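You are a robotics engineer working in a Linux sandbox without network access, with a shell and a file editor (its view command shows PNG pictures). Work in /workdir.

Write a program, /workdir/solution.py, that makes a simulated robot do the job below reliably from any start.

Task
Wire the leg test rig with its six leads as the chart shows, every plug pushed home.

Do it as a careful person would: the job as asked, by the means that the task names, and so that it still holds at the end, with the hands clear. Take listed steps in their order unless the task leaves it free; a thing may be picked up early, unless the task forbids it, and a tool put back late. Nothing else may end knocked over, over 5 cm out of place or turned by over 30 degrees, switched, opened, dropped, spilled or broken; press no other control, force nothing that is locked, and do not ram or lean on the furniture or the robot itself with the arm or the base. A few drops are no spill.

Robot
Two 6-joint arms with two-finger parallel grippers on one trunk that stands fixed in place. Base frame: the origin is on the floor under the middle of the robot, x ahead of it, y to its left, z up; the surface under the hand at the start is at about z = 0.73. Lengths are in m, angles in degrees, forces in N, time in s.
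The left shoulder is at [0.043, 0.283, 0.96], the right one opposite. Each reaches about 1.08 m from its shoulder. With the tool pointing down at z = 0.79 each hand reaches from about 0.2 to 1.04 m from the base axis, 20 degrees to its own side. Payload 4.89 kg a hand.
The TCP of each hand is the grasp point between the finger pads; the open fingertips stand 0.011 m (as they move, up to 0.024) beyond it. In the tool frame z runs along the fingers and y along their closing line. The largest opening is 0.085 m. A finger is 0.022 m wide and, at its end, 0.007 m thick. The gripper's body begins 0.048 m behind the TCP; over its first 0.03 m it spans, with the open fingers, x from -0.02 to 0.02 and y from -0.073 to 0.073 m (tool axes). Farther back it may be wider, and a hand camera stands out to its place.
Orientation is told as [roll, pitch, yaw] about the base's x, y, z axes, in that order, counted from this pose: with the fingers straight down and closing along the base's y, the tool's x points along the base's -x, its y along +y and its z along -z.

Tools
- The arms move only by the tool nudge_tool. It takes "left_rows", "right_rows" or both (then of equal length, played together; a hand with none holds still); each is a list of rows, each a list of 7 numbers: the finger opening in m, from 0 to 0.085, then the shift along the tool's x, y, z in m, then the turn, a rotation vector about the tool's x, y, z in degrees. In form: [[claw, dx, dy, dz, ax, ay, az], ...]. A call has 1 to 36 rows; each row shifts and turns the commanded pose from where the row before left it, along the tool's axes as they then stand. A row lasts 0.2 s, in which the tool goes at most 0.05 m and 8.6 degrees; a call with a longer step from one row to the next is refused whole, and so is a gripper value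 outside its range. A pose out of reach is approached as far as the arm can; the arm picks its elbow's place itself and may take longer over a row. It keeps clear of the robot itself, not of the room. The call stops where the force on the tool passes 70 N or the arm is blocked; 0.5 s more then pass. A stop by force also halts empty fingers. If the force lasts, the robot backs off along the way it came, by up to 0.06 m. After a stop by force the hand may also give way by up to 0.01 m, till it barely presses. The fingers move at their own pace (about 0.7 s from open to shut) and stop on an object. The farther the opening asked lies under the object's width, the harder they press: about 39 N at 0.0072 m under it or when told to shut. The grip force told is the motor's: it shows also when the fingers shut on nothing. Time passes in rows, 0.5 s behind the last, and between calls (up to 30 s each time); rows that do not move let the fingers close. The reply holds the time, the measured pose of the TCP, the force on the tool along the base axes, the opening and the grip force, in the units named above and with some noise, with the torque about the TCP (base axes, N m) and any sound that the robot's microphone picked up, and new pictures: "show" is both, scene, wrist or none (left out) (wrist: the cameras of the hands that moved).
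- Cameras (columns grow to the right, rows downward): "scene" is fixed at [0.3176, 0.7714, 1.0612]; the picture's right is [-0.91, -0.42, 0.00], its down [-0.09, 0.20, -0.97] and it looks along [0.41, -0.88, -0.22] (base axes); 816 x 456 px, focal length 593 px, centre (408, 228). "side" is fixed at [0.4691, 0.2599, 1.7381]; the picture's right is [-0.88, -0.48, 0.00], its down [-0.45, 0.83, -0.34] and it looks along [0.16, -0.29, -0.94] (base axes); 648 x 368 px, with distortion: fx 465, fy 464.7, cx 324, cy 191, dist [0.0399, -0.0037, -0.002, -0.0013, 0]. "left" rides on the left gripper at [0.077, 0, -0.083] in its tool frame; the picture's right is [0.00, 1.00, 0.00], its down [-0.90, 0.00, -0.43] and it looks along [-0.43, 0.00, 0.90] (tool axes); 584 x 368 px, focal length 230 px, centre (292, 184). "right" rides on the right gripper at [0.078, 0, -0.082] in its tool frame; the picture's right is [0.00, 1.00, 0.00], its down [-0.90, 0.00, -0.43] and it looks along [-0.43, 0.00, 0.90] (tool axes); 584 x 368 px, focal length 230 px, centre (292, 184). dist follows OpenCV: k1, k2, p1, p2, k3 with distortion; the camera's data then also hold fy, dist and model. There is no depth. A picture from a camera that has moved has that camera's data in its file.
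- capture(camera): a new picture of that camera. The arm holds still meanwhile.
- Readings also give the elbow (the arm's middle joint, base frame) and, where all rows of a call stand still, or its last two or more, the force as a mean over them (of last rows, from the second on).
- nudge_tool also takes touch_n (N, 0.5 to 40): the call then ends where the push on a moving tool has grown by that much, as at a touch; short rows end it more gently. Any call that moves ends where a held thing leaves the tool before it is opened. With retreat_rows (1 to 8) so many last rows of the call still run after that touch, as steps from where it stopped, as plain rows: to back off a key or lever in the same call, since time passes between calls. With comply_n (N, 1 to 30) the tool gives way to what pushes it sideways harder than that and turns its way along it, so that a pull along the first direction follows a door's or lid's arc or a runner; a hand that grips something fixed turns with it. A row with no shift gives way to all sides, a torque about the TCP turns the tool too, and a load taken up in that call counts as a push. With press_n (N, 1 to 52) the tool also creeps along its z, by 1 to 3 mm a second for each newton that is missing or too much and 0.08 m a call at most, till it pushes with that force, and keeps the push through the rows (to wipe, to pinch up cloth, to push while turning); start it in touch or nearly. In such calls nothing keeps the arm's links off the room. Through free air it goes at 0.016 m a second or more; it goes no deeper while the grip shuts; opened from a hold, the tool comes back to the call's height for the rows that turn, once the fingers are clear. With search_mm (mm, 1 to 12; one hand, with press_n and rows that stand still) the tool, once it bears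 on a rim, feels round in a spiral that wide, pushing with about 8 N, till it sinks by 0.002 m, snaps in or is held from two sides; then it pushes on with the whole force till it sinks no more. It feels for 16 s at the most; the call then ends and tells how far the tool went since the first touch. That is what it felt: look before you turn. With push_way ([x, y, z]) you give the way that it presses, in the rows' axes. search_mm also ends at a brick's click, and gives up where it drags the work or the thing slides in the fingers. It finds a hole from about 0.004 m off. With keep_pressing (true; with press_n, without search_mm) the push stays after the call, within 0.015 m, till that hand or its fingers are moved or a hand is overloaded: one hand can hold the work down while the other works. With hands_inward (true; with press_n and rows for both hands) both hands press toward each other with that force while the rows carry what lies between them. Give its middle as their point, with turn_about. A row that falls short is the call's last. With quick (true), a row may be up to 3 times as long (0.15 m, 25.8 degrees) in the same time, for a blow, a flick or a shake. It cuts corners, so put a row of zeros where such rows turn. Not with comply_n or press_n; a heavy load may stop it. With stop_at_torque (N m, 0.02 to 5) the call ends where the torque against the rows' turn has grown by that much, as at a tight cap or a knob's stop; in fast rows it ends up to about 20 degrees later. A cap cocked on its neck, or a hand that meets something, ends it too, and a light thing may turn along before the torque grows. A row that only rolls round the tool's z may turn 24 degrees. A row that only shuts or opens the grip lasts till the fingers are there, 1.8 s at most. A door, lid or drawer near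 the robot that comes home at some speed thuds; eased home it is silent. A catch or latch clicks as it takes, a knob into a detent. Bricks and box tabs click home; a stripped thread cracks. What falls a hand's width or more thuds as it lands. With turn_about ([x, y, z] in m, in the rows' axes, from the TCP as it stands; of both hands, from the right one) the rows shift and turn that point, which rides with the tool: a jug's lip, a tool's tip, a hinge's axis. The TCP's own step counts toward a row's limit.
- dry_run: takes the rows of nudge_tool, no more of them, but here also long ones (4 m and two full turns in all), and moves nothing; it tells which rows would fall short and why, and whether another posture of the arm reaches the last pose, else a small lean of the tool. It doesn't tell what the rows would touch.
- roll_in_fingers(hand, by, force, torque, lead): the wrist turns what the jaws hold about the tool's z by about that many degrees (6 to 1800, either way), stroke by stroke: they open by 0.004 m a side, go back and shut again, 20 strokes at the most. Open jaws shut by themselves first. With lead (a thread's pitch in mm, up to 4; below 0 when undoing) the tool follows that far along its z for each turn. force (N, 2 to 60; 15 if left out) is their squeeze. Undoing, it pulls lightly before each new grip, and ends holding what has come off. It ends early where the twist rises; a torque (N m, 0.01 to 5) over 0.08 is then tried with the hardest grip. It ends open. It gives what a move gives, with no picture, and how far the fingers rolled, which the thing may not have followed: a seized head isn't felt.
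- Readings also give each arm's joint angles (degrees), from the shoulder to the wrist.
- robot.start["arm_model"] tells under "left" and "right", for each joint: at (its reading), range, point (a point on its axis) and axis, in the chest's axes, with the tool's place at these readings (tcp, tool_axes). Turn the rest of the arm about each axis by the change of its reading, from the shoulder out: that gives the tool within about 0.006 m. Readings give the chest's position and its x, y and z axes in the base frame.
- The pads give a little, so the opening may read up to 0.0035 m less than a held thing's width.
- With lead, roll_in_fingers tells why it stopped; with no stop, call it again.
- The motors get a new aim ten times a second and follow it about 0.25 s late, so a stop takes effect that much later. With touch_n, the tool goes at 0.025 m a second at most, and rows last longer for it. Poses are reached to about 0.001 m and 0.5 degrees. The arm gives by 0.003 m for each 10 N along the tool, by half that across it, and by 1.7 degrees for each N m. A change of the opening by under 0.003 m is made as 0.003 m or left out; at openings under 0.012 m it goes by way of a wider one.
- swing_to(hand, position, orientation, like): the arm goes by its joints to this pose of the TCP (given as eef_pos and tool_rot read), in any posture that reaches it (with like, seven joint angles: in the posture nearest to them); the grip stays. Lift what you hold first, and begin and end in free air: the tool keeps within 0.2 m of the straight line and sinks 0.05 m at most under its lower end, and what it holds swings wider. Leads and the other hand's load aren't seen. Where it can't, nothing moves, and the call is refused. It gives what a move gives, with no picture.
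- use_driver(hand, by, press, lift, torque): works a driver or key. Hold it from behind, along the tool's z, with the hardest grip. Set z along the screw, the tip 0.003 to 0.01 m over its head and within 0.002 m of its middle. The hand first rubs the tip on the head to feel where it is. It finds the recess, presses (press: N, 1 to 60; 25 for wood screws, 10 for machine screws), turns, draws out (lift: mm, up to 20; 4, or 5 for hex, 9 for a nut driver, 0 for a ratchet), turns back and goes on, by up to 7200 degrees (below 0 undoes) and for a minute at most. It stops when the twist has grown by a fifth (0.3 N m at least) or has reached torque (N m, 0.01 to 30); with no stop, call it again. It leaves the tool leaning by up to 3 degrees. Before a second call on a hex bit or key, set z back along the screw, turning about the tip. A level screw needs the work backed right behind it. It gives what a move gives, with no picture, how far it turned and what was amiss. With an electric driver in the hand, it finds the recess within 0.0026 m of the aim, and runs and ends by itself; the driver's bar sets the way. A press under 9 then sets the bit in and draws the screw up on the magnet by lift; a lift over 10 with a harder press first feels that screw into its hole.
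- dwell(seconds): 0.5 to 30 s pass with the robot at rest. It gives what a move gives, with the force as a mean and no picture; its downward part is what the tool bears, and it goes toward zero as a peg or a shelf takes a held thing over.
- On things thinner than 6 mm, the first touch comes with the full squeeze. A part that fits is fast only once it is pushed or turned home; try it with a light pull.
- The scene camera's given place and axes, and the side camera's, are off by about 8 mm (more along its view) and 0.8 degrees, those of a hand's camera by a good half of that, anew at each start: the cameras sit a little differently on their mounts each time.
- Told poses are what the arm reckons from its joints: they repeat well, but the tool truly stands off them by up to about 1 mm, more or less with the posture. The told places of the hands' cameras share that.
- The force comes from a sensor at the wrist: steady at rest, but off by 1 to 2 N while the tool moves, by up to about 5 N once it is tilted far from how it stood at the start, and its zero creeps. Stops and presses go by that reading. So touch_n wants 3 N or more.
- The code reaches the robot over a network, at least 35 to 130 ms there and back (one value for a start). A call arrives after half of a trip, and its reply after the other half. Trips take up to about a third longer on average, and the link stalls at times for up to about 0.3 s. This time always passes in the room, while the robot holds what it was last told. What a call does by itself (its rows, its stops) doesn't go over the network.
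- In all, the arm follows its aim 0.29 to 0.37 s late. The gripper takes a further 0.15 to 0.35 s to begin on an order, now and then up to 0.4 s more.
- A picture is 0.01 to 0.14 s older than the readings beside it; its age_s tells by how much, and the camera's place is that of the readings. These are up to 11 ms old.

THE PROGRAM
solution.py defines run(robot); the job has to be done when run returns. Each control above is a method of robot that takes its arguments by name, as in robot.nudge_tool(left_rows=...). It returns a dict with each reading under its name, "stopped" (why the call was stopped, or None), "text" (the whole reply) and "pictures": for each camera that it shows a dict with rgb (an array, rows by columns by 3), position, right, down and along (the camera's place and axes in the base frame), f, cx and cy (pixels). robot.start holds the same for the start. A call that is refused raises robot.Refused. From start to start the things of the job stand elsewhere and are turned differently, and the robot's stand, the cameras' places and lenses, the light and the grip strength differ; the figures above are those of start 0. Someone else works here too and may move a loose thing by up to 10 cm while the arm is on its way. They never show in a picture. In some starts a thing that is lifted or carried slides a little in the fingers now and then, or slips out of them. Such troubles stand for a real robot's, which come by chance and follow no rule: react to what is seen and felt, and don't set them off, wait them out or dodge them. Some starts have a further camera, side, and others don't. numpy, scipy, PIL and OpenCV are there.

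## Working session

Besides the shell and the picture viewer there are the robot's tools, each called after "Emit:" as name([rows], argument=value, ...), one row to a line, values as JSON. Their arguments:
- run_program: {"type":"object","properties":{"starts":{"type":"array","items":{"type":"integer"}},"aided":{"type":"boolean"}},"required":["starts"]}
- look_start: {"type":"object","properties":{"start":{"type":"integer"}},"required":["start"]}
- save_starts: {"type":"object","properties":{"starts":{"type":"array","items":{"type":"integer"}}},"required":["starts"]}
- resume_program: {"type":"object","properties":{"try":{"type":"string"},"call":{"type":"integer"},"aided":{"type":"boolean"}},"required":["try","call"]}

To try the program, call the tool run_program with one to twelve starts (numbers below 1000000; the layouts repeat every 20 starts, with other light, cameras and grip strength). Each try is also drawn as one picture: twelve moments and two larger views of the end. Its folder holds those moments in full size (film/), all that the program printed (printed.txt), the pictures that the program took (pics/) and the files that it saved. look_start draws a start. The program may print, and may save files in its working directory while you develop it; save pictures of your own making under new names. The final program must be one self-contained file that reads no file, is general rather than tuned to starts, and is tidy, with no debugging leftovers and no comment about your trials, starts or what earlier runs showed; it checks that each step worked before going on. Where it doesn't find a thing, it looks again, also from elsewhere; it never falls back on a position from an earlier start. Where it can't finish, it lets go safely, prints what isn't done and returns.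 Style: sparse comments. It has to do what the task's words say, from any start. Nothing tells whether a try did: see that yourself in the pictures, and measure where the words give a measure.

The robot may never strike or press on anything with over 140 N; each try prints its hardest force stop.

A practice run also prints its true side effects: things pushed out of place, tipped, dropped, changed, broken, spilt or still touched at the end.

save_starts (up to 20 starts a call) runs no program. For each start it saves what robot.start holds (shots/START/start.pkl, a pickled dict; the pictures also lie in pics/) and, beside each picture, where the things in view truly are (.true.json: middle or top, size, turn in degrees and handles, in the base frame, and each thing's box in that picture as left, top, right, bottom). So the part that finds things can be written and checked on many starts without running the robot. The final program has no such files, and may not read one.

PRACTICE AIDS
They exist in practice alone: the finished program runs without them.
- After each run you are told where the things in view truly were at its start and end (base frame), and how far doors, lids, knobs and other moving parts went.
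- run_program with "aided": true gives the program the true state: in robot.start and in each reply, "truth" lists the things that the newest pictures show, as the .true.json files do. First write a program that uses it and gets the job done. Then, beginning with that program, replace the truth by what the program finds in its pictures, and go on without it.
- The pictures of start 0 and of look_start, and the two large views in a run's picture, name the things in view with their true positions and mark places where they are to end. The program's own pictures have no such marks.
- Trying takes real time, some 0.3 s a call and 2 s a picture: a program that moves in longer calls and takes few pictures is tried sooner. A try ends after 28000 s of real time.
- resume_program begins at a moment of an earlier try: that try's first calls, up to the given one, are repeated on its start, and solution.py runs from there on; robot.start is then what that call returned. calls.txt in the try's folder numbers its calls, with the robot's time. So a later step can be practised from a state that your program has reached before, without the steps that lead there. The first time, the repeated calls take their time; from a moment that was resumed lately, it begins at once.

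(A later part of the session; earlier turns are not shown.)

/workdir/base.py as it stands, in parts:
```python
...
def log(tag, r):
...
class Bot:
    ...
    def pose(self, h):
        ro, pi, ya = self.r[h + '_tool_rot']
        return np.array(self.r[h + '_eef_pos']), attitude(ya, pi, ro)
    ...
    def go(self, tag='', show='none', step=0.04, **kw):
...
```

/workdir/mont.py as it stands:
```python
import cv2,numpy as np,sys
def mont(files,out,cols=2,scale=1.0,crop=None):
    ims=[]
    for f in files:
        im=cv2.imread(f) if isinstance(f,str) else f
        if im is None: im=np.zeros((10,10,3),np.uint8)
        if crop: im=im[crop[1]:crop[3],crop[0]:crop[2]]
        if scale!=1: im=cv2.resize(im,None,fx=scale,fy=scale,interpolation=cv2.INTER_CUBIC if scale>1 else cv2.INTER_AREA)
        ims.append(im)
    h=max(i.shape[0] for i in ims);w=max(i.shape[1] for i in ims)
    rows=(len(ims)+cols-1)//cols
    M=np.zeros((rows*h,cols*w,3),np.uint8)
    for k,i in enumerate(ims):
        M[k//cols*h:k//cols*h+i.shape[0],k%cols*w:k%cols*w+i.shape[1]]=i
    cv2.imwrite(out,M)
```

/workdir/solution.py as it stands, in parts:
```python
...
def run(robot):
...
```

Emit:
run_program(starts=[0], aided=true)

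```text
start 0: the program ran to its end; ended at 25 s after 12 calls; force stops 0; side effects: none; picture: runs/002_start0/film.png
truly, at the start (base frame, m): power lead middle [0.664, 0.24, 0.733]; power plug middle [0.724, 0.331, 0.736], turned -62.0 degrees; power plug middle [0.773, 0.239, 0.736], turned -62.0 degrees; sensor lead middle [0.575, 0.101, 0.733]; sensor plug middle [0.682, 0.104, 0.736], turned -113.0 degrees; sensor plug middle [0.647, 0.021, 0.737], turned -113.0 degrees; sensor lead middle [0.685, 0.018, 0.733]; sensor plug middle [0.785, 0.066, 0.736], turned -93.0 degrees; sensor plug middle [0.781, -0.023, 0.736], turned -93.0 degrees; bus lead middle [0.585, -0.13, 0.733]; bus plug middle [0.652, -0.078, 0.736], turned -71.0 degrees; bus plug middle [0.67, -0.131, 0.736], turned -71.0 degrees; bus lead middle [0.687, -0.157, 0.733]; bus plug middle [0.775, -0.143, 0.736], turned -122.0 degrees; bus plug middle [0.746, -0.191, 0.736], turned -122.0 degrees; bus lead middle [0.641, -0.338, 0.733]
truly, at the end (base frame, m): power lead middle [0.664, 0.24, 0.733]; power plug middle [0.724, 0.331, 0.736], turned -62.0 degrees; power plug middle [0.773, 0.239, 0.736], turned -62.0 degrees; sensor lead middle [0.575, 0.101, 0.733]; sensor plug middle [0.682, 0.104, 0.736], turned -113.0 degrees; sensor plug middle [0.647, 0.021, 0.737], turned -113.0 degrees; sensor lead middle [0.685, 0.018, 0.733]; sensor plug middle [0.785, 0.066, 0.736], turned -93.0 degrees; sensor plug middle [0.781, -0.023, 0.736], turned -93.0 degrees; bus lead middle [0.585, -0.13, 0.733]; bus plug middle [0.652, -0.078, 0.736], turned -71.0 degrees; bus plug middle [0.67, -0.131, 0.736], turned -71.0 degrees; bus lead middle [0.687, -0.157, 0.733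]; bus plug middle [0.775, -0.143, 0.736], turned -122.0 degrees; bus plug middle [0.746, -0.191, 0.736], turned -122.0 degrees; bus lead middle [0.641, -0.338, 0.733]
rn about the tool's z of: [180.0, -160.0]
right joints allow a turn about the tool's z of: [160.0, -180.0]
chest position: [0.0, -0.0, 0.9602]
chest axes: [[1.0, 0.0, 0.0], [0.0, 1.0, 0.0], [0.0, 0.0, 1.0]]
dict_keys(['stopped', 'text', 'clock', 'left_eef_pos', 'left_tool_rot', 'left_wrist_force', 'left_moment', 'left_finger_gap', 'left_grip_force', 'left_joint angles', 'left_elbow', 'right_eef_pos', 'right_tool_rot', 'right_wrist_force', 'right_moment', 'right_finger_gap', 'right_grip_force', 'right_joint angles', 'right_elbow', "left joints allow a turn about the tool's z of", "right joints allow a turn about the tool's z of", 'chest position', 'chest axes', 'truth', 'pictures'])
high2 4 rows 1.6 s 3.6 None [([0.6607, 0.1803, 0.9], [-0.1, -25.3, -0.1], [-0.5, 0.6, 0.6], 0.0852), ([0.6601, -0.2197, 0.9008], [0.0, -25.1, 0.1], [1.0, 1.2, 1.7], 0.0852)]
face 6 rows 1.8 s 5.5 None [([0.7693, 0.2807, 0.7998], [0.2, -29.8, -0.2], [-0.1, 0.1, 0.1], 0.0852), ([0.7696, -0.3608, 0.7992], [0.0, -29.8, 0.2], [1.1, 2.2, 1.0], 0.0852)]
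face 3 rows 1.2 s 6.9 None [([0.7709, 0.1795, 0.8005], [-0.3, -30.0, 0.6], [0.1, 0.7, -0.2], 0.0852), ([0.7702, -0.26, 0.8002], [0.1, -30.2, -0.5], [1.2, 1.3, 0.5], 0.0852)]
face 3 rows 1.4 s 8.3 None [([0.7692, 0.0805, 0.7993], [0.4, -30.2, -0.2], [-0.4, 0.7, 0.3], 0.0852), ([0.7703, -0.16, 0.7998], [-0.1, -29.8, 0.1], [0.9, 0.4, 0.8], 0.0852)]
face 4 rows 1.5 s 10.0 None [([0.7702, -0.0007, 0.8003], [0.0, -29.8, -0.1], [-0.5, 0.8, 0.4], 0.0852), ([0.7701, -0.2998, 0.8001], [0.2, -30.3, 0.0], [1.3, 1.4, 1.1], 0.0852)]
face 6 rows 1.9 s 12.1 None [([0.7699, 0.2003, 0.7993], [-0.2, -0.2, -0.1], [0.2, 0.2, 0.0], 0.0852), ([0.7703, -0.0798, 0.7994], [0.0, 0.1, 0.0], [0.4, 0.1, -0.1], 0.0852)]
plug 5 rows 1.6 s 13.9 None [([0.7398, 0.3297, 0.7801], [-0.1, 0.1, 28.0], [0.4, 0.4, 0.3], 0.0852), ([0.6597, -0.0803, 0.7798], [-0.1, 0.1, 19.1], [0.5, 0.3, 0.0], 0.0852)]
plug 8 rows 2.2 s 17.1 None [([0.7001, 0.0997, 0.7799], [0.1, 0.2, -22.9], [0.3, 0.6, 0.1], 0.0296), ([0.7201, -0.3593, 0.7808], [0.2, -0.2, 0.0], [0.1, 0.4, 0.2], 0.0128)]
plug 12 rows 2.3 s 21.2 None [([0.7004, 0.1002, 0.7802], [0.1, 19.9, -22.9], [1.1, 0.4, 1.0], 0.0296), ([0.7197, -0.3608, 0.7797], [0.1, 0.1, 79.7], [0.3, 0.7, 0.0], 0.0848)]
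taken dict_keys(['stopped', 'text', 'taken', 'truth', 'pictures'])
up 12 rows 2.2 s 24.5 None [([0.6, 0.2007, 0.9491], [-0.1, 15.1, -0.4], [0.7, 0.3, 0.6], 0.0852), ([0.599, -0.1996, 0.9491], [-0.3, 15.0, 0.3], [0.1, -0.5, -0.5], 0.0848)]
```

```bash
ls /workdir
```

```text
base.py
mont.py
pics
runs
shots
solution.py
start0
v
```

```bash
cd /workdir; ls runs/002_start0 runs/002_start0/pics | head -50; head -12 runs/002_start0/printed.txt; cat runs/002_start0/calls.txt | cut -c1-200; python3 -c "
from mont import *
import glob
f=sorted(glob.glob('runs/002_start0/pics/*.png'));print(f)
"
```

```text
runs/002_start0:
calls.txt
film
film.png
log.pkl
pics
printed.txt
solution.py

runs/002_start0/pics:
000_left.json
000_left.png
000_right.json
000_right.png
000_scene.json
000_scene.png
000_side.json
000_side.png
001_left.json
001_left.png
001_right.json
001_right.png
002_left.json
002_left.png
002_right.json
002_right.png
003_left.json
003_left.png
003_right.json
003_right.png
005_left.json
005_left.png
005_right.json
005_right.png
006_left.json
006_left.png
006_right.json
006_right.png
007_left.json
007_left.png
007_right.json
007_right.png
008_left.json
008_left.png
008_right.json
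008_right.png
010_left.json
010_left.png
010_right.json
010_right.png
high 6 rows 2.1 s 2.0 None [([0.6592, 0.1797, 0.9498], [0.0, 0.2, 0.0], [-0.4, 0.2, 0.8], 0.0852), ([0.6599, -0.2201, 0.9494], [-0.1, 0.2, 0.0], [0.3, 0.0, -0.1], 0.0852)]
clock: 2.0
left_eef_pos: [0.6592, 0.1797, 0.9498]
left_tool_rot: [0.0, 0.2, 0.0]
left_wrist_force: [-0.4, 0.2, 0.8]
left_moment: [-0.04, -0.05, 0.0]
left_finger_gap: 0.0852
left_grip_force: 0.1
left_joint angles: [9.9, 24.0, 0.0, 89.5, 113.3, 90.0, 9.8]
left_elbow: [0.2289, 0.383, 1.348]
right_eef_pos: [0.6599, -0.2201, 0.9494]
right_tool_rot: [-0.1, 0.2, 0.0]
1 2.0 s nudge_tool
2 3.6 s nudge_tool
3 5.5 s nudge_tool
4 6.9 s nudge_tool
5 8.3 s nudge_tool
6 10.0 s nudge_tool
7 12.1 s nudge_tool
8 13.9 s nudge_tool
9 17.1 s nudge_tool
10 21.2 s nudge_tool
11 21.3 s capture
12 24.5 s nudge_tool
['runs/002_start0/pics/000_left.png', 'runs/002_start0/pics/000_right.png', 'runs/002_start0/pics/000_scene.png', 'runs/002_start0/pics/000_side.png', 'runs/002_start0/pics/001_left.png', 'runs/002_start0/pics/001_right.png', 'runs/002_start0/pics/002_left.png', 'runs/002_start0/pics/002_right.png', 'runs/002_start0/pics/003_left.png', 'runs/002_start0/pics/003_right.png', 'runs/002_start0/pics/005_left.png', 'runs/002_start0/pics/005_right.png', 'runs/002_start0/pics/006_left.png', 'runs/002_start0/pics/006_right.png', 'runs/002_start0/pics/007_left.png', 'runs/002_start0/pics/007_right.png', 'runs/002_start0/pics/008_left.png', 'runs/002_start0/pics/008_right.png', 'runs/002_start0/pics/010_left.png', 'runs/002_start0/pics/010_right.png', 'runs/002_start0/pics/011_left.png', 'runs/002_start0/pics/011_right.png', 'runs/002_start0/pics/013_left.png', 'runs/002_start0/pics/013_right.png', 'runs/002_start0/pics/014_left.png', 'runs/002_start0/pics/015_left.png',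 'runs/002_start0/pics/015_right.png']
```

```bash
cd /workdir; python3 -c "
from mont import *
d='runs/002_start0/pics/'
mont([cv2.imread(d+f+'.png')[::-1,::-1] for f in ['001_left','001_right','002_left','002_right','003_left','003_right','006_left','006_right','007_left','008_right','010_left','010_right','011_left','011_right','015_left']],'v/a.png',3,1)
"
```

```text
(no output)
```

View /workdir/v/a.png

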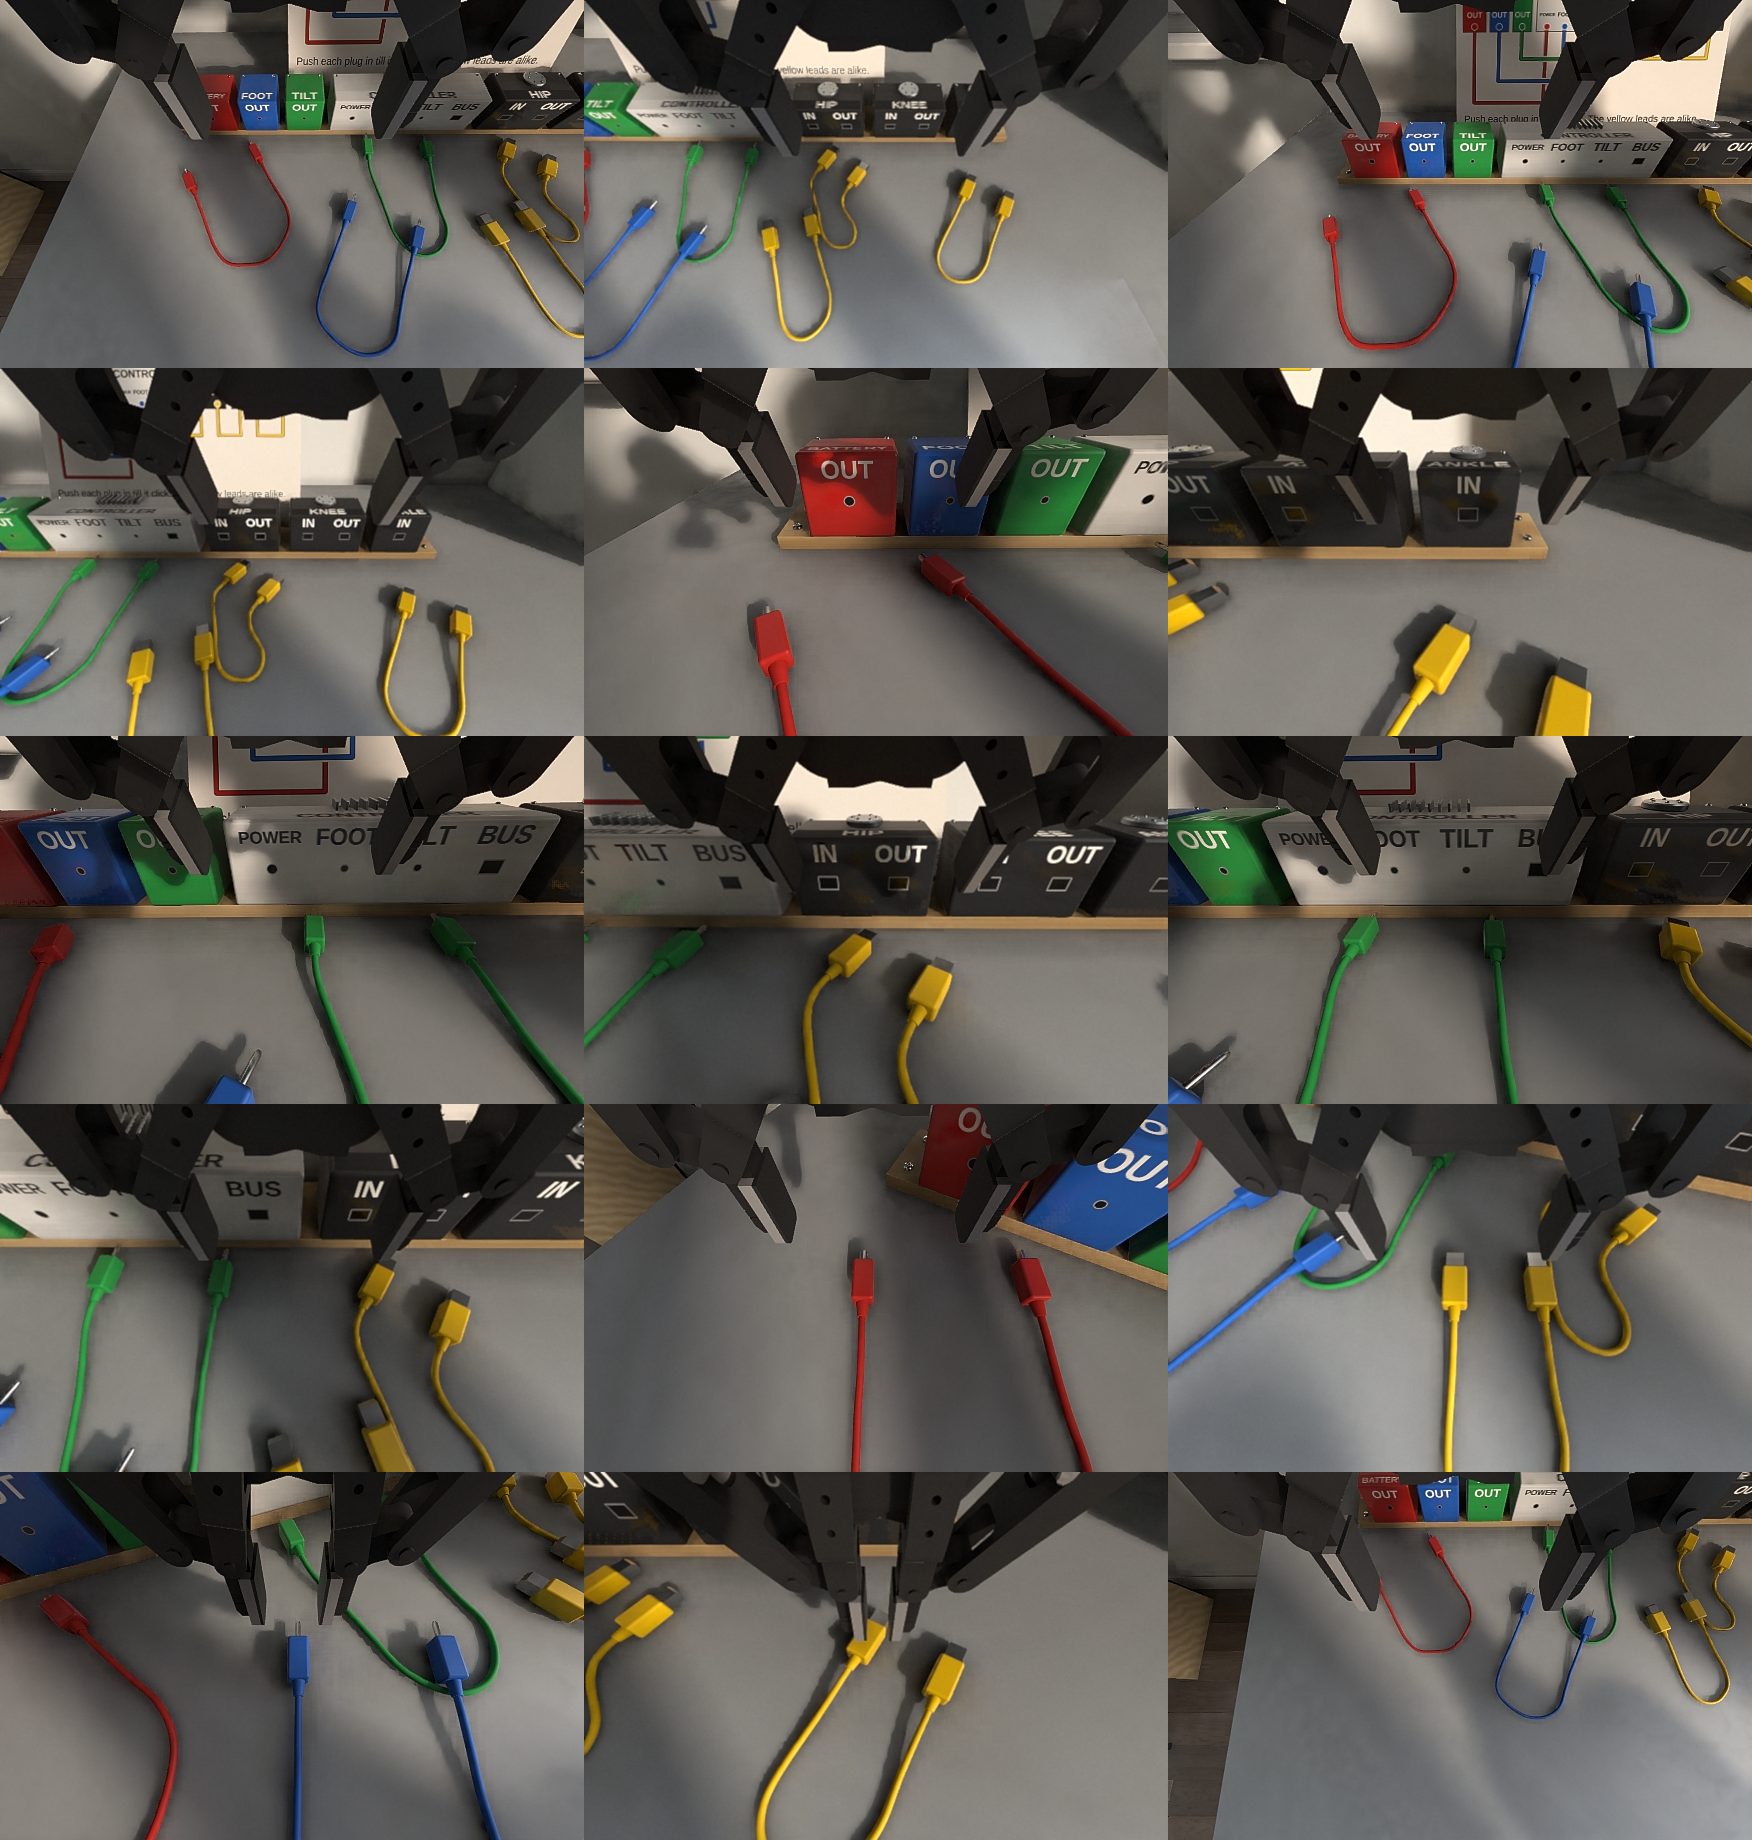

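```bash
cd /workdir; python3 -c "
from mont import *
d='runs/002_start0/pics/'
def c(f,x,y,s=8,g=1.0):
    im=cv2.imread(d+f+'.png')[::-1,::-1][max(0,y-25):y+25,x-25:x+25]
    im=(255*(im/255.)**g).astype(np.uint8)
    return cv2.resize(im,None,fx=s,fy=s,interpolation=cv2.INTER_CUBIC)
mont([c('003_right',299,146,g=.5),c('007_left',490,130,g=.5),c('006_right',243,147,g=.5),c('003_left',265,132,g=.6),c('003_right',288,265,g=.6),c('003_right',400,310,g=.6),c('006_left',245,335,g=.6),c('003_left',185,250,g=.6)],'v/a.png',4,1)
"

```

```text
(no output)
```

View /workdir/v/a.png

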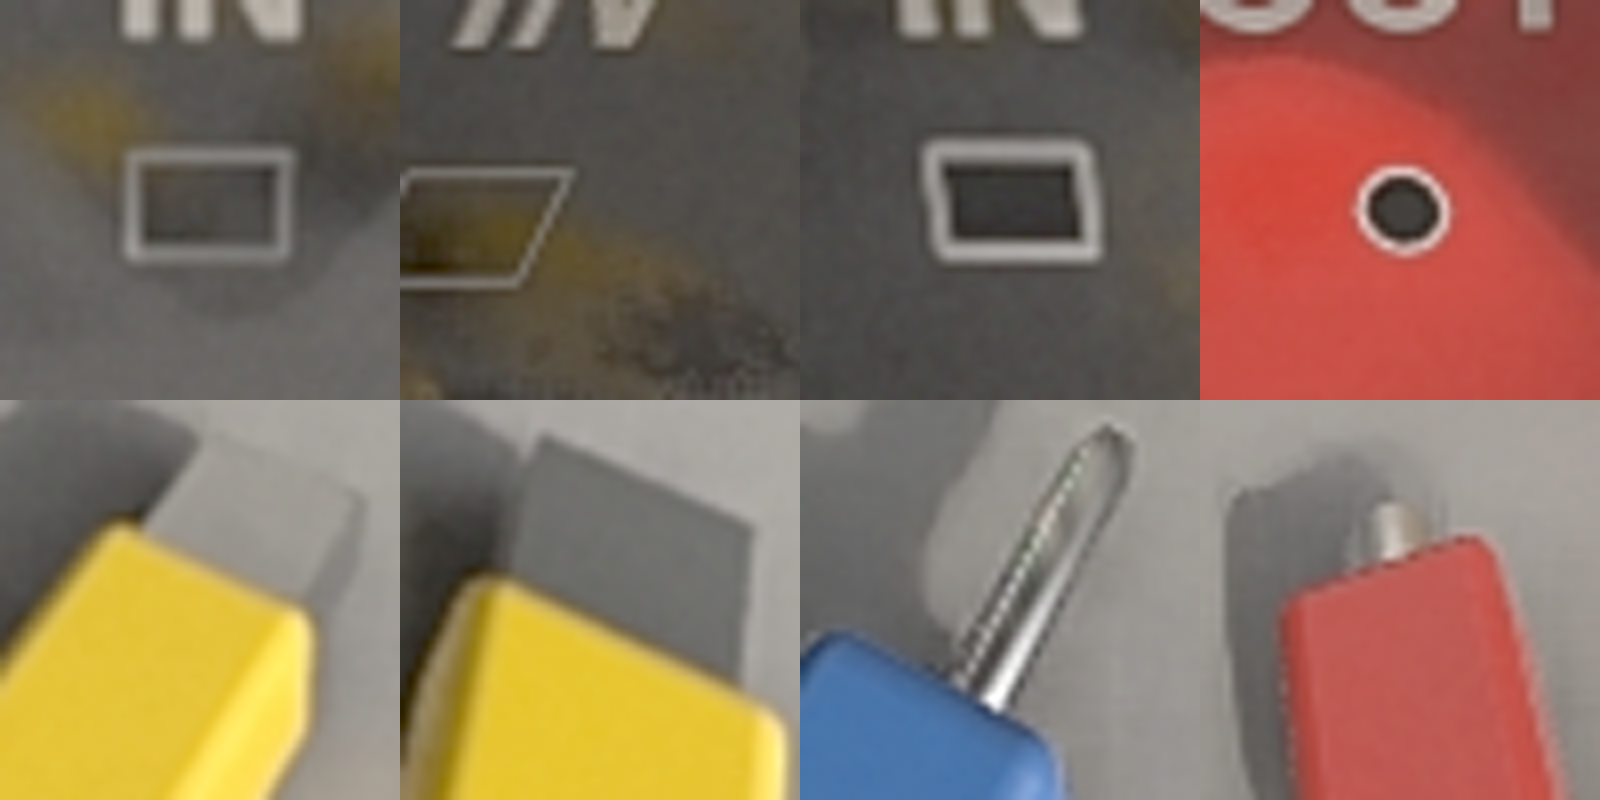

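```bash
cd /workdir; cat > dev.py <<'E'
import pickle,cv2,numpy as np,glob,json
from scipy.spatial.transform import Rotation as Rot
from mont import mont
np.set_printoptions(precision=4,suppress=True,linewidth=160)
def load(run):
    if not run.startswith('runs/'): run=glob.glob('runs/'+run+'*')[0]
    L=[]
    with open(run+'/log.pkl','rb') as f:
        while True:
            try: d=pickle.load(f)
            except EOFError: break
            for c,p in d.get('pictures',{}).items():
                if 'png' in p: p['rgb']=cv2.imdecode(p.pop('png'),1)[...,::-1].copy()
            L.append(d)
    return L
def proj(p,X):
    d=np.asarray(X)-p['position']; z=d@p['along']
    return np.stack([p['cx']+p['f']*(d@p['right'])/z,p['cy']+p['f']*(d@p['down'])/z],-1)
E
python3 -c "
from dev import *
L=load('002')
ys=np.arange(0.38,-0.46,-0.0005); zs=np.arange(0.80,0.725,-0.0005)
Y,Z=np.meshgrid(ys,zs); X=np.stack([0*Y+0.812,Y,Z],-1)
ims=[]
for d in L[1:8]:
  for c in ('left','right'):
    p=d['pictures'][c]; uv=proj(p,X).astype(np.float32)
    ims.append(cv2.remap(p['rgb'][...,::-1],uv[...,0],uv[...,1],cv2.INTER_LINEAR))
mont(ims[2:12],'v/a.png',1)
for d in L[1:4]:
    p=d['pictures']['left']; print(d['left_eef_pos'],d['left_tool_rot'],p['position'],p['right'],p['along'],p['age_s'])
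print(L[1]['truth'] if len(str(L[1]['truth']))<300 else str(L[1]['truth'])[:600], len(L[1]['truth']))
print([ (t['name'],t['centre']) for t in L[3]['truth']])
"

```

```text
[0.6592, 0.1797, 0.9498] [0.0, 0.2, 0.0] [0.5818 0.1791 1.0326] [ 0.0005  1.     -0.0001] [ 0.4279 -0.0003 -0.9039] 0.088
[0.6607, 0.1803, 0.9] [-0.1, -25.3, -0.1] [0.5549 0.1797 0.9417] [ 0.0019  1.     -0.0021] [ 0.7756 -0.0028 -0.6313] 0.101
[0.7693, 0.2807, 0.7998] [0.2, -29.8, -0.2] [0.6603 0.2801 0.8334] [0.002  1.     0.0027] [ 0.8224 -0.0001 -0.5689] 0.08
[{'name': 'power lead', 'centre': [0.664, 0.24, 0.733], 'corners': [[0.613, 0.263, 0.732], [0.651, 0.189, 0.732], [0.755, 0.229, 0.736], [0.705, 0.321, 0.736]], 'top_z': 0.737}, {'name': 'power plug', 'centre': [0.724, 0.331, 0.736], 'size': [0.013, 0.013, 0.046], 'yaw': -62.0, 'tilt': 90, 'foot_top_z': [0.73, 0.743]}, {'name': 'power plug', 'centre': [0.773, 0.239, 0.736], 'size': [0.013, 0.013, 0.046], 'yaw': -62.0, 'tilt': 90, 'foot_top_z': [0.73, 0.743]}, {'name': 'sensor lead', 'centre': [0.575, 0.101, 0.733], 'corners': [[0.523, 0.082, 0.732], [0.625, 0.031, 0.737], [0.66, 0.113, 0.736], 16
[('power lead', [0.664, 0.24, 0.733]), ('power plug', [0.724, 0.331, 0.736]), ('power plug', [0.773, 0.239, 0.736]), ('sensor lead', [0.575, 0.101, 0.733]), ('sensor plug', [0.682, 0.104, 0.736]), ('sensor plug', [0.647, 0.021, 0.737]), ('sensor lead', [0.685, 0.018, 0.733]), ('sensor plug', [0.785, 0.066, 0.736]), ('sensor plug', [0.781, -0.023, 0.736]), ('bus lead', [0.585, -0.13, 0.733]), ('bus plug', [0.652, -0.078, 0.736]), ('bus plug', [0.67, -0.131, 0.736]), ('bus lead', [0.687, -0.157, 0.733]), ('bus plug', [0.775, -0.143, 0.736]), ('bus plug', [0.746, -0.191, 0.736]), ('bus lead', [0.641, -0.338, 0.733])]
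```

View /workdir/v/a.png

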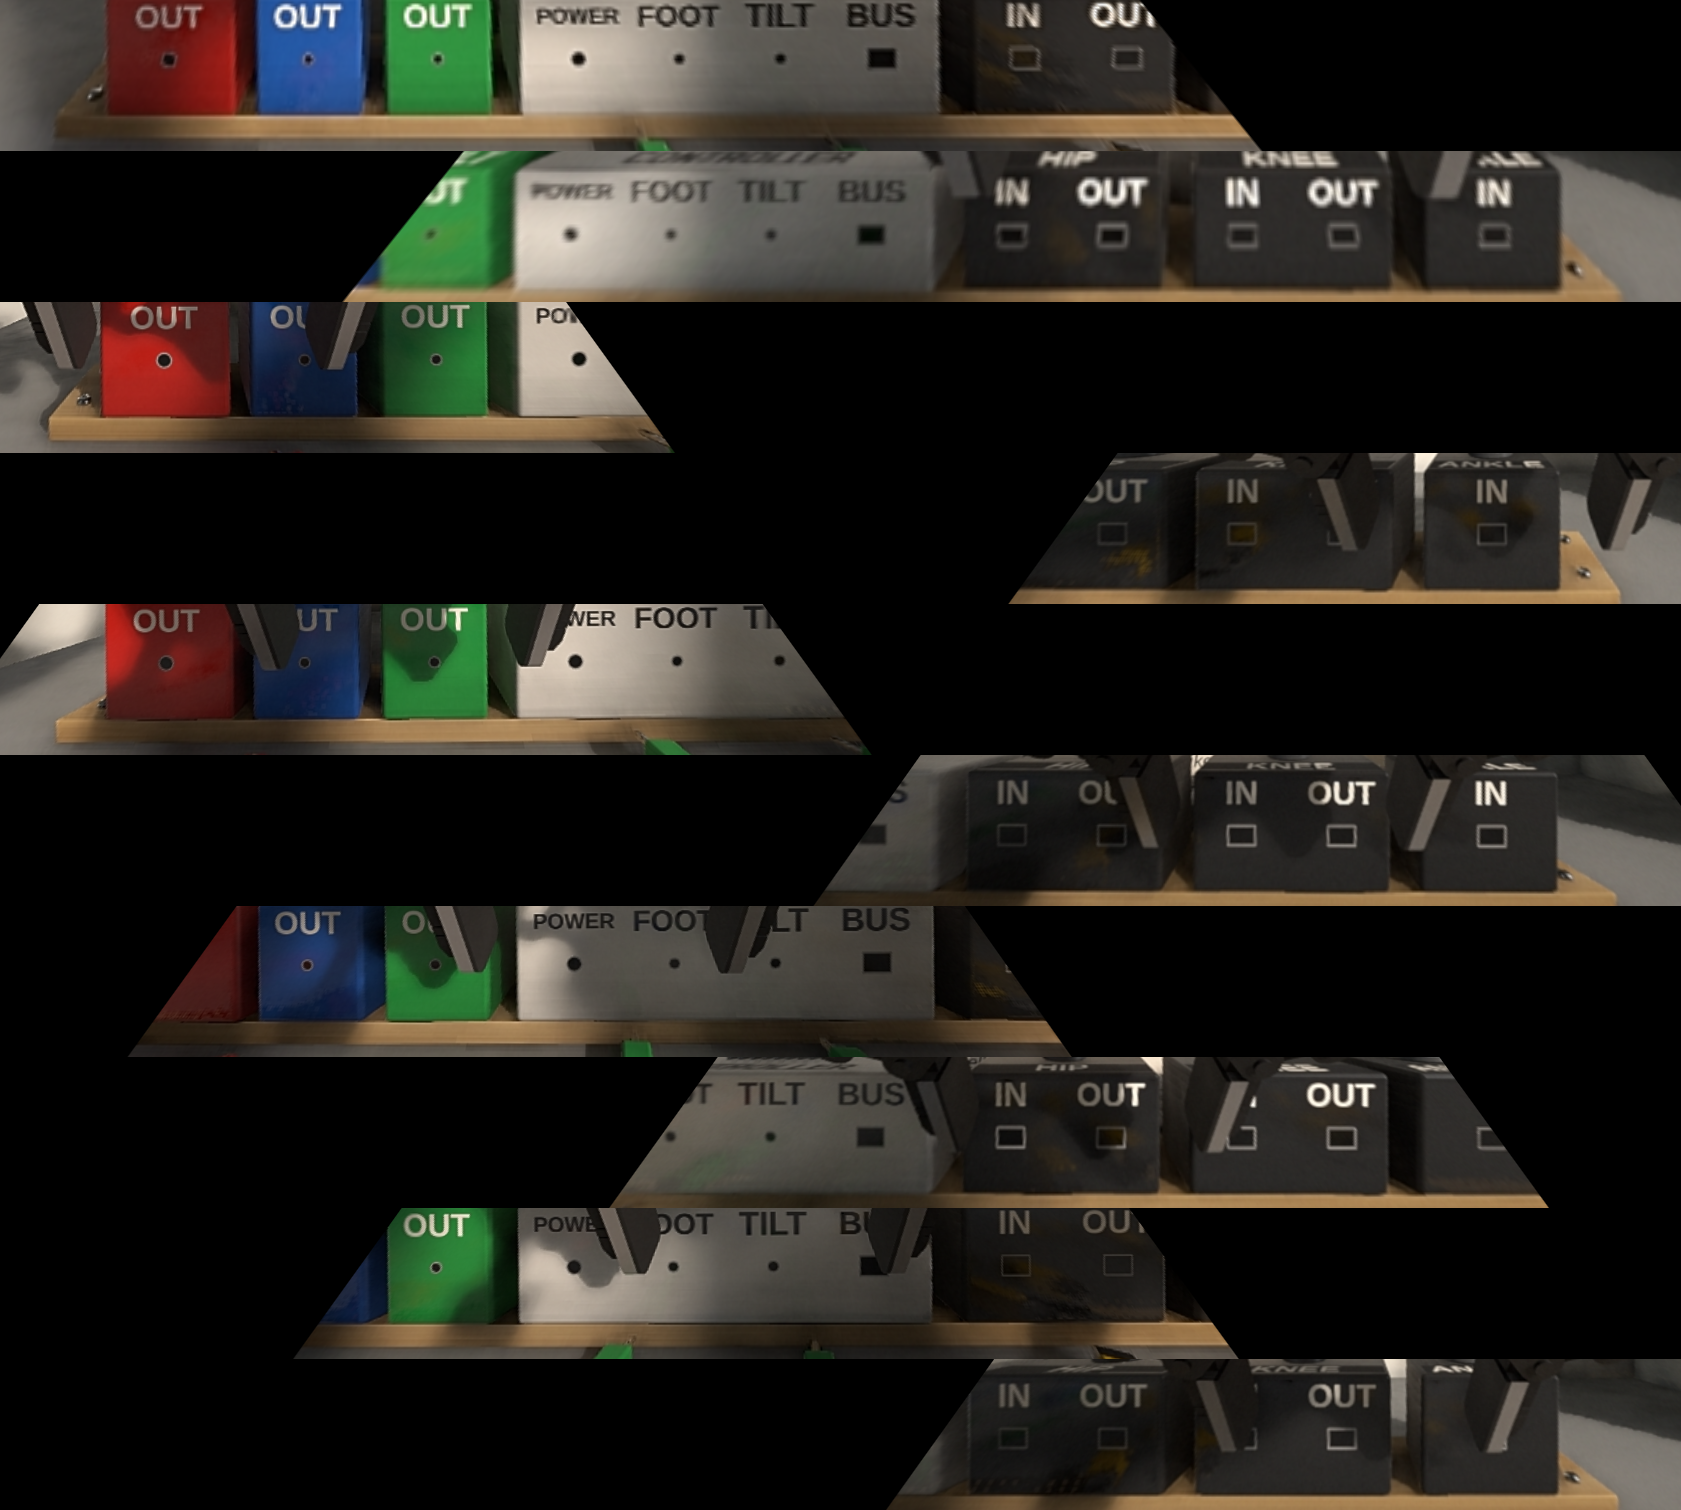

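```bash
cd /workdir; cat > ba0.py <<'E'
from dev import *
from scipy.optimize import least_squares
S=np.array([0,70,135,205,255,305,355,425,475,540,590,665])/1000
KIND='pjjpjjbbbbbb'
def tmpl(kind,light,px):
    n=int(round(0.011/px)); g=np.arange(-n,n+1)*px*1000
    U,V=np.meshgrid(g,g)
    d={'p':np.hypot(U,V)-3.2,'j':np.hypot(U,V)-2.2,'b':np.maximum(abs(U)-6.3,abs(V)-4.5)}[kind]
    inside=np.clip(0.5-d/0.6,0,1); outer=np.clip(0.5-(d-1.0)/0.6,0,1)
    return inside,outer
def cam(p,c):
    R=np.stack([p['right'],p['down'],p['along']],1)
    R2=R@Rot.from_rotvec(c[3:6]).as_matrix()
    return dict(position=p['position']+R@c[:3],right=R2[:,0],down=R2[:,1],along=R2[:,2],f=p['f']*(1+(c[6] if len(c)>6 else 0)),cx=p['cx'],cy=p['cy'],rgb=p['rgb'])
def sock(g,s):
    return np.array([g[0]+s*np.sin(g[3]),g[1]-s*np.cos(g[3]),g[2]])
def find(p,X,yaw,k,win):
    px=0.00025; n=int((0.011+win)/px); g=np.arange(-n,n+1)*px
    U,V=np.meshgrid(g,g); e=np.array([np.sin(yaw),-np.cos(yaw),0])
    P=X+U[...,None]*e+V[...,None]*np.array([0,0,-1.])
    uv=proj(p,P).astype(np.float32)
    if uv.min()<0 or uv[...,0].max()>583 or uv[...,1].max()>367: return None
    im=cv2.remap(p['rgb'].astype(np.float32).max(2),uv[...,0],uv[...,1],cv2.INTER_CUBIC)
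    ins,out=tmpl(KIND[k],0,px)
    if k<3: T=-ins+0.3*(out-ins)
    elif k<7: T=-ins
    else: T=(out-ins)-0.15*ins
    if KIND[k]!='b': T=T[20:-20,20:-20]; im=im[20:-20,20:-20]
    else: T=T[14:-14,6:-6]; im=im[14:-14,6:-6]
    T=cv2.GaussianBlur(T.astype(np.float32),(0,0),1.5)
    m=cv2.matchTemplate(im,T,cv2.TM_CCOEFF_NORMED)
    j,i=np.unravel_index(m.argmax(),m.shape)
    if min(i,j)==0 or i==m.shape[1]-1 or j==m.shape[0]-1: return None
    di=.5*(m[j,i-1]-m[j,i+1])/(m[j,i-1]-2*m[j,i]+m[j,i+1]); dj=.5*(m[j-1,i]-m[j+1,i])/(m[j-1,i]-2*m[j,i]+m[j+1,i])
    Q=X+(i+di-(m.shape[1]-1)/2)*px*e+(j+dj-(m.shape[0]-1)/2)*px*np.array([0,0,-1.])
    return proj(p,Q),m.max()
if __name__=='__main__':
    L=load('002')
    g=np.array([0.812,0.297,0.765,0]); C={'left':np.zeros(7),'right':np.zeros(7)}; s=S.copy()
    for win in (0.009,0.004,0.003):
        obs=[]
        for n,d in enumerate(L[1:]):
            for h in d['pictures']:
                for k in range(12):
                    pc=cam(d['pictures'][h],C[h])
                    if (sock(g,S[k])-pc['position'])@pc['along']<0.03: continue
                    r=find(pc,sock(g,S[k]),g[3],k,win)
                    if r and r[1]>0.72: obs.append((n+1,h,k,r[0],r[1]))
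        for free in (0,1):
            def res(x):
                c={'left':x[4:11],'right':x[11:18]}
                s=S+np.r_[0,x[18:]]
                return np.concatenate([proj(cam(L[n]['pictures'][h],c[h]),sock(x,s[k]))-uv for n,h,k,uv,_ in obs]+[x[[10,17]]*(1 if free else 1e5),x[18:]*(1 if free else 1e6)])
            o=least_squares(res,np.r_[g,C['left'],C['right'],np.zeros(11)],loss='soft_l1',f_scale=0.3,x_scale=0.001)
            x=o.x; print(len(obs),'rms',np.sqrt(np.mean(o.fun**2)),np.median(abs(o.fun)),x[:4],'\n',x[4:11],x[11:18],'\n',x[18:]*1000)
            if not free: g=x[:4];C={'left':x[4:11],'right':x[11:18]}; r0=o.fun
    for n in range(1,len(L)):
        for h in C:
            e=[r0[2*i:2*i+2] for i,ob in enumerate(obs) if ob[0]==n and ob[1]==h]
            if e: print(n,h,len(e),np.mean(e,0),np.std(e,0))
E
python3 ba0.py
```

```text
66 rms 0.2819928288675348 0.14485678537215563 [0.8088 0.3008 0.7716 0.0004] 
 [ 0.0006 -0.0015 -0.0025 -0.0014  0.0124  0.0003 -0.    ] [ 0.0006  0.0068 -0.0088 -0.0067  0.0033 -0.0026 -0.    ] 
 [ 0. -0.  0.  0. -0. -0. -0.  0. -0.  0.  0.]
66 rms 0.2493852592369613 0.11905148025891776 [0.8088 0.3012 0.7716 0.0003] 
 [ 0.0009 -0.0014 -0.0019 -0.0005  0.0132  0.0002 -0.0032] [ 0.0009  0.0067 -0.009  -0.0068  0.003  -0.0026 -0.0014] 
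 [ 0.0989 -0.0829 -0.0146 -0.0909 -0.2233 -0.3175 -0.2614  0.036   0.2229  0.3841  0.4344]
77 rms 0.31265075091751354 0.15209461963081594 [0.8085 0.3004 0.7709 0.0012] 
 [ 0.0002 -0.0022 -0.0023 -0.0012  0.0126 -0.0002 -0.    ] [ 0.0002  0.0061 -0.0083 -0.0072  0.0034 -0.0031 -0.    ] 
 [-0. -0.  0.  0. -0. -0. -0.  0. -0. -0. -0.]
77 rms 0.29931666626503806 0.12972168075327772 [0.8085 0.3    0.7709 0.0011] 
 [-0.0003 -0.002  -0.0019 -0.0005  0.0133 -0.0003 -0.0027] [ 0.0003  0.0063 -0.0079 -0.0068  0.0027 -0.0029 -0.0016] 
 [-0.021  -0.0357  0.1058  0.106  -0.1286 -0.1258 -0.1476 -0.0123 -0.273  -0.2381 -0.3117]
79 rms 0.31381413228868593 0.15608962036458252 [0.8085 0.3004 0.7709 0.0012] 
 [ 0.0002 -0.0022 -0.0023 -0.0012  0.0126 -0.0002 -0.    ] [ 0.0003  0.0062 -0.0083 -0.007   0.0033 -0.003  -0.    ] 
 [-0. -0.  0.  0. -0. -0. -0.  0.  0. -0. -0.]
79 rms 0.30236793938224765 0.13291315347157706 [0.8085 0.3001 0.7709 0.0011] 
 [-0.0002 -0.002  -0.0019 -0.0006  0.0133 -0.0003 -0.0024] [ 0.0003  0.0063 -0.0081 -0.0066  0.0028 -0.0028 -0.0014] 
 [-0.0211 -0.0315  0.1088  0.1075 -0.1302 -0.1065 -0.1513 -0.0584 -0.1272 -0.1752 -0.2379]
1 left 5 [ 0.2201 -0.1032] [0.0475 0.0267]
1 right 4 [ 0.0463 -0.1457] [0.12   0.0618]
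2 left 9 [-0.0975  0.0209] [0.19   0.0693]
2 right 9 [ 0.0732 -0.0024] [0.0729 0.1463]
3 left 3 [-0.1019 -0.0797] [0.1195 0.0619]
3 right 3 [0.1487 0.6359] [0.1058 0.0305]
4 left 4 [ 0.3591 -0.0662] [0.1079 0.1595]
4 right 5 [-0.1076  0.2253] [0.0935 0.0416]
5 left 6 [ 0.344  -0.2449] [0.1501 0.2115]
5 right 5 [-0.7187 -0.0246] [0.2808 0.0519]
6 left 7 [-0.5429  0.1425] [0.3117 0.1102]
6 right 3 [ 0.1873 -0.2645] [0.1509 0.0928]
7 left 5 [-0.1341 -0.0097] [0.5326 0.1459]
7 right 4 [ 0.2552 -0.2714] [0.0918 0.1232]
8 left 1 [-0.6879  1.2474] [0. 0.]
10 right 1 [-0.0349 -0.1467] [0. 0.]
11 left 4 [0.0615 0.1793] [0.1594 0.1188]
11 right 1 [-0.1142  0.8196] [0. 0.]
```

```bash
cd /workdir
python3 -c "
from ba0 import *
L=load('002')
C={'left':np.array([ 0.0002,-0.0022,-0.0023,-0.0012,0.0126,-0.0002]),'right':np.array([0.0003,0.0062,-0.0083,-0.007,0.0033,-0.003])}
ims=[]
for n,h,c,ya in [(8,'left',(0.724,0.331),28),(9,'left',(0.682,0.104),-23),(8,'right',(0.652,-0.078),19)]:
  for z in (0.743,0.7365):
    p=cam(L[n]['pictures'][h],C[h]); a=np.radians(ya); e=np.array([np.cos(a),np.sin(a),0]); f=np.array([np.sin(a),-np.cos(a),0])
    U,V=np.meshgrid(np.arange(-400,400)*1e-4,np.arange(-150,150)*1e-4)
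    X=np.array([*c,z])+U[...,None]*e+V[...,None]*f
    uv=proj(p,X).astype(np.float32); im=cv2.remap(p['rgb'][...,::-1],uv[...,0],uv[...,1],cv2.INTER_CUBIC)
    for k in range(0,800,50): cv2.line(im,(k,0),(k,20 if k!=400 else 60),(255,255,255),1)
    for k in range(0,300,50): cv2.line(im,(0,k),(20,k),(255,255,255),1)
    ims.append(im)
mont(ims,'v/a.png',2)
"

```

```text
(no output)
```

View /workdir/v/a.png

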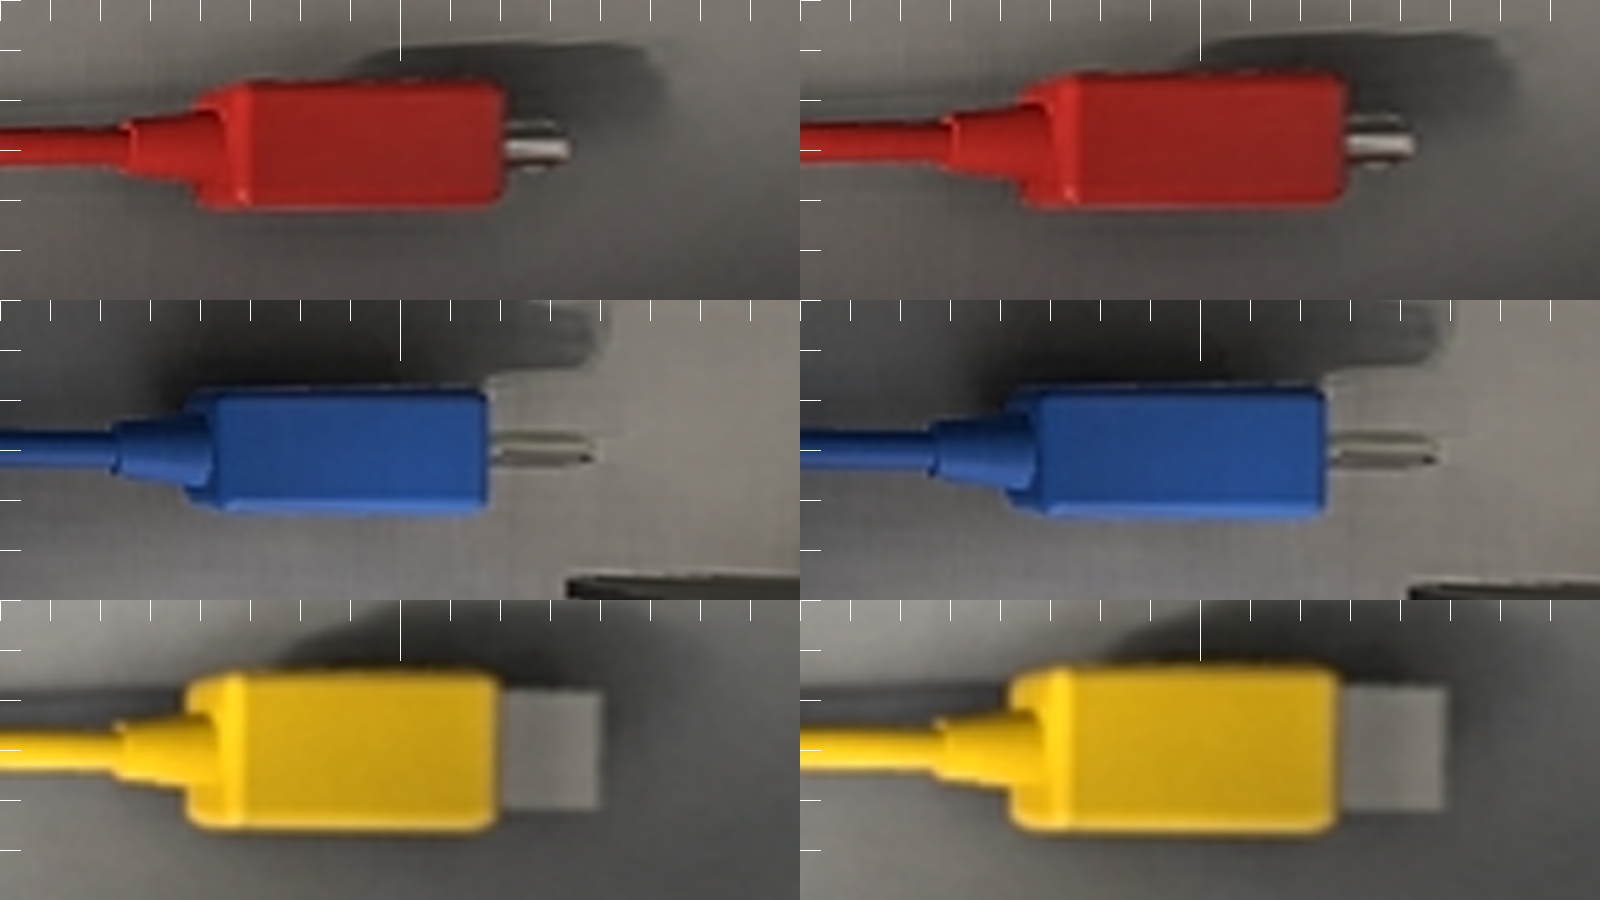

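```bash
cd /workdir; cat base.py > solution.py; cat >> solution.py <<'E'

S=np.array([0,70,135,205,255,305,355,425,475,540,590,665])/1000
PIN={'power':0.0095,'sensor':0.014,'bus':0.013}
def run(robot):
    b = Bot(robot)
    A = attitude
    def call(tag,h,rows,**kw):
        t=time.time()
        r=robot.nudge_tool(**{h+'_rows':rows},**kw); b.r={**b.r,**r}; log(tag,r)
        extra=[l for l in r['text'].split('\n') if not l.startswith(('left','right','chest','clock'))]
        print(tag,round(time.time()-t,1),r['clock'],r['stopped'],r[h+'_eef_pos'],r[h+'_tool_rot'],r[h+'_wrist_force'],r[h+'_finger_gap'],r[h+'_grip_force'],extra)
        return r
    def plugs():
        return [t for t in b.r['truth'] if 'plug' in t['name']]
    h='left'
    b.go('t',left=[((0.5,0.3,0.77),A(),0.013)])
    call('touch',h,[[0.013,0,0,0.005,0,0,0]]*8,touch_n=3)
    b.go('t',left=[((0.5,0.3,0.77),A(),0.03)])
    call('touch',h,[[0.03,0,0,0.005,0,0,0]]*8,touch_n=3)
    b.go('t',left=[((0.5,0.3,0.85),A(),0.03)])
    def do(h,idx,k):
        t=plugs()[idx]; kind=t['name'].split()[0]; ya=t['yaw']+90
        ya=(ya+90)%180-90
        print('PLUG',t)
        e=np.array([np.cos(np.radians(ya)),np.sin(np.radians(ya)),0])
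        c=np.array(t['centre'])-e*((PIN[kind]-0.01)/2+0.002); c[2]=0.757
        b.go('above',**{h:[(c+(0,0,0.06),A(ya),0.032)]})
        b.go('down',step=0.02,**{h:[(c,A(ya),0.032)]},show='wrist')
        call('shut',h,[[0,0,0,0,0,0,0]],show='wrist'); b.claw[h]=0
        z=0.7712+0.757-0.7365
        b.go('lift',step=0.02,**{h:[(c+(0,0,0.04),A(ya),0)]},show='both')
        q=np.array([0.8085-0.0155-PIN[kind],0.3004-S[k],z])
        b.go('pre',step=0.02,**{h:[(q-(0.02,0,0),A(),0),(q-(0.006,0,0),A(),0)]},show='both')
        call('touch',h,[[0,-0.002,0,0,0,0,0]]*5,touch_n=3,show='wrist')
        call('search',h,[[0,0,0,0,0,0,0]]*2,press_n=25,search_mm=4,push_way=[-1,0,0],show='both')
        call('pull',h,[[0,0.0005,0,0,0,0,0]]*6,touch_n=3)
        call('open',h,[[0.03,0,0,0,0,0,0]],show='wrist'); b.claw[h]=0.03
        p,R=b.pose(h)
        b.go('up',**{h:[(p+(0,0,0.04),R,None),(p+(-0.08,0,0.1),R,0.085)]},show='both')
        for t in plugs(): print('  ',t['name'],t['centre'],t['yaw'],t['tilt'],t['foot_top_z'])
    do('left',0,0)
    do('left',1,3)
    do('left',2,1)
    do('left',3,4)
    b.go('away',left=[((0.55,0.3,0.95),A(),0.085)])
    do('right',8,6)
    do('right',9,7)
E
```

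```text
(no output)
```

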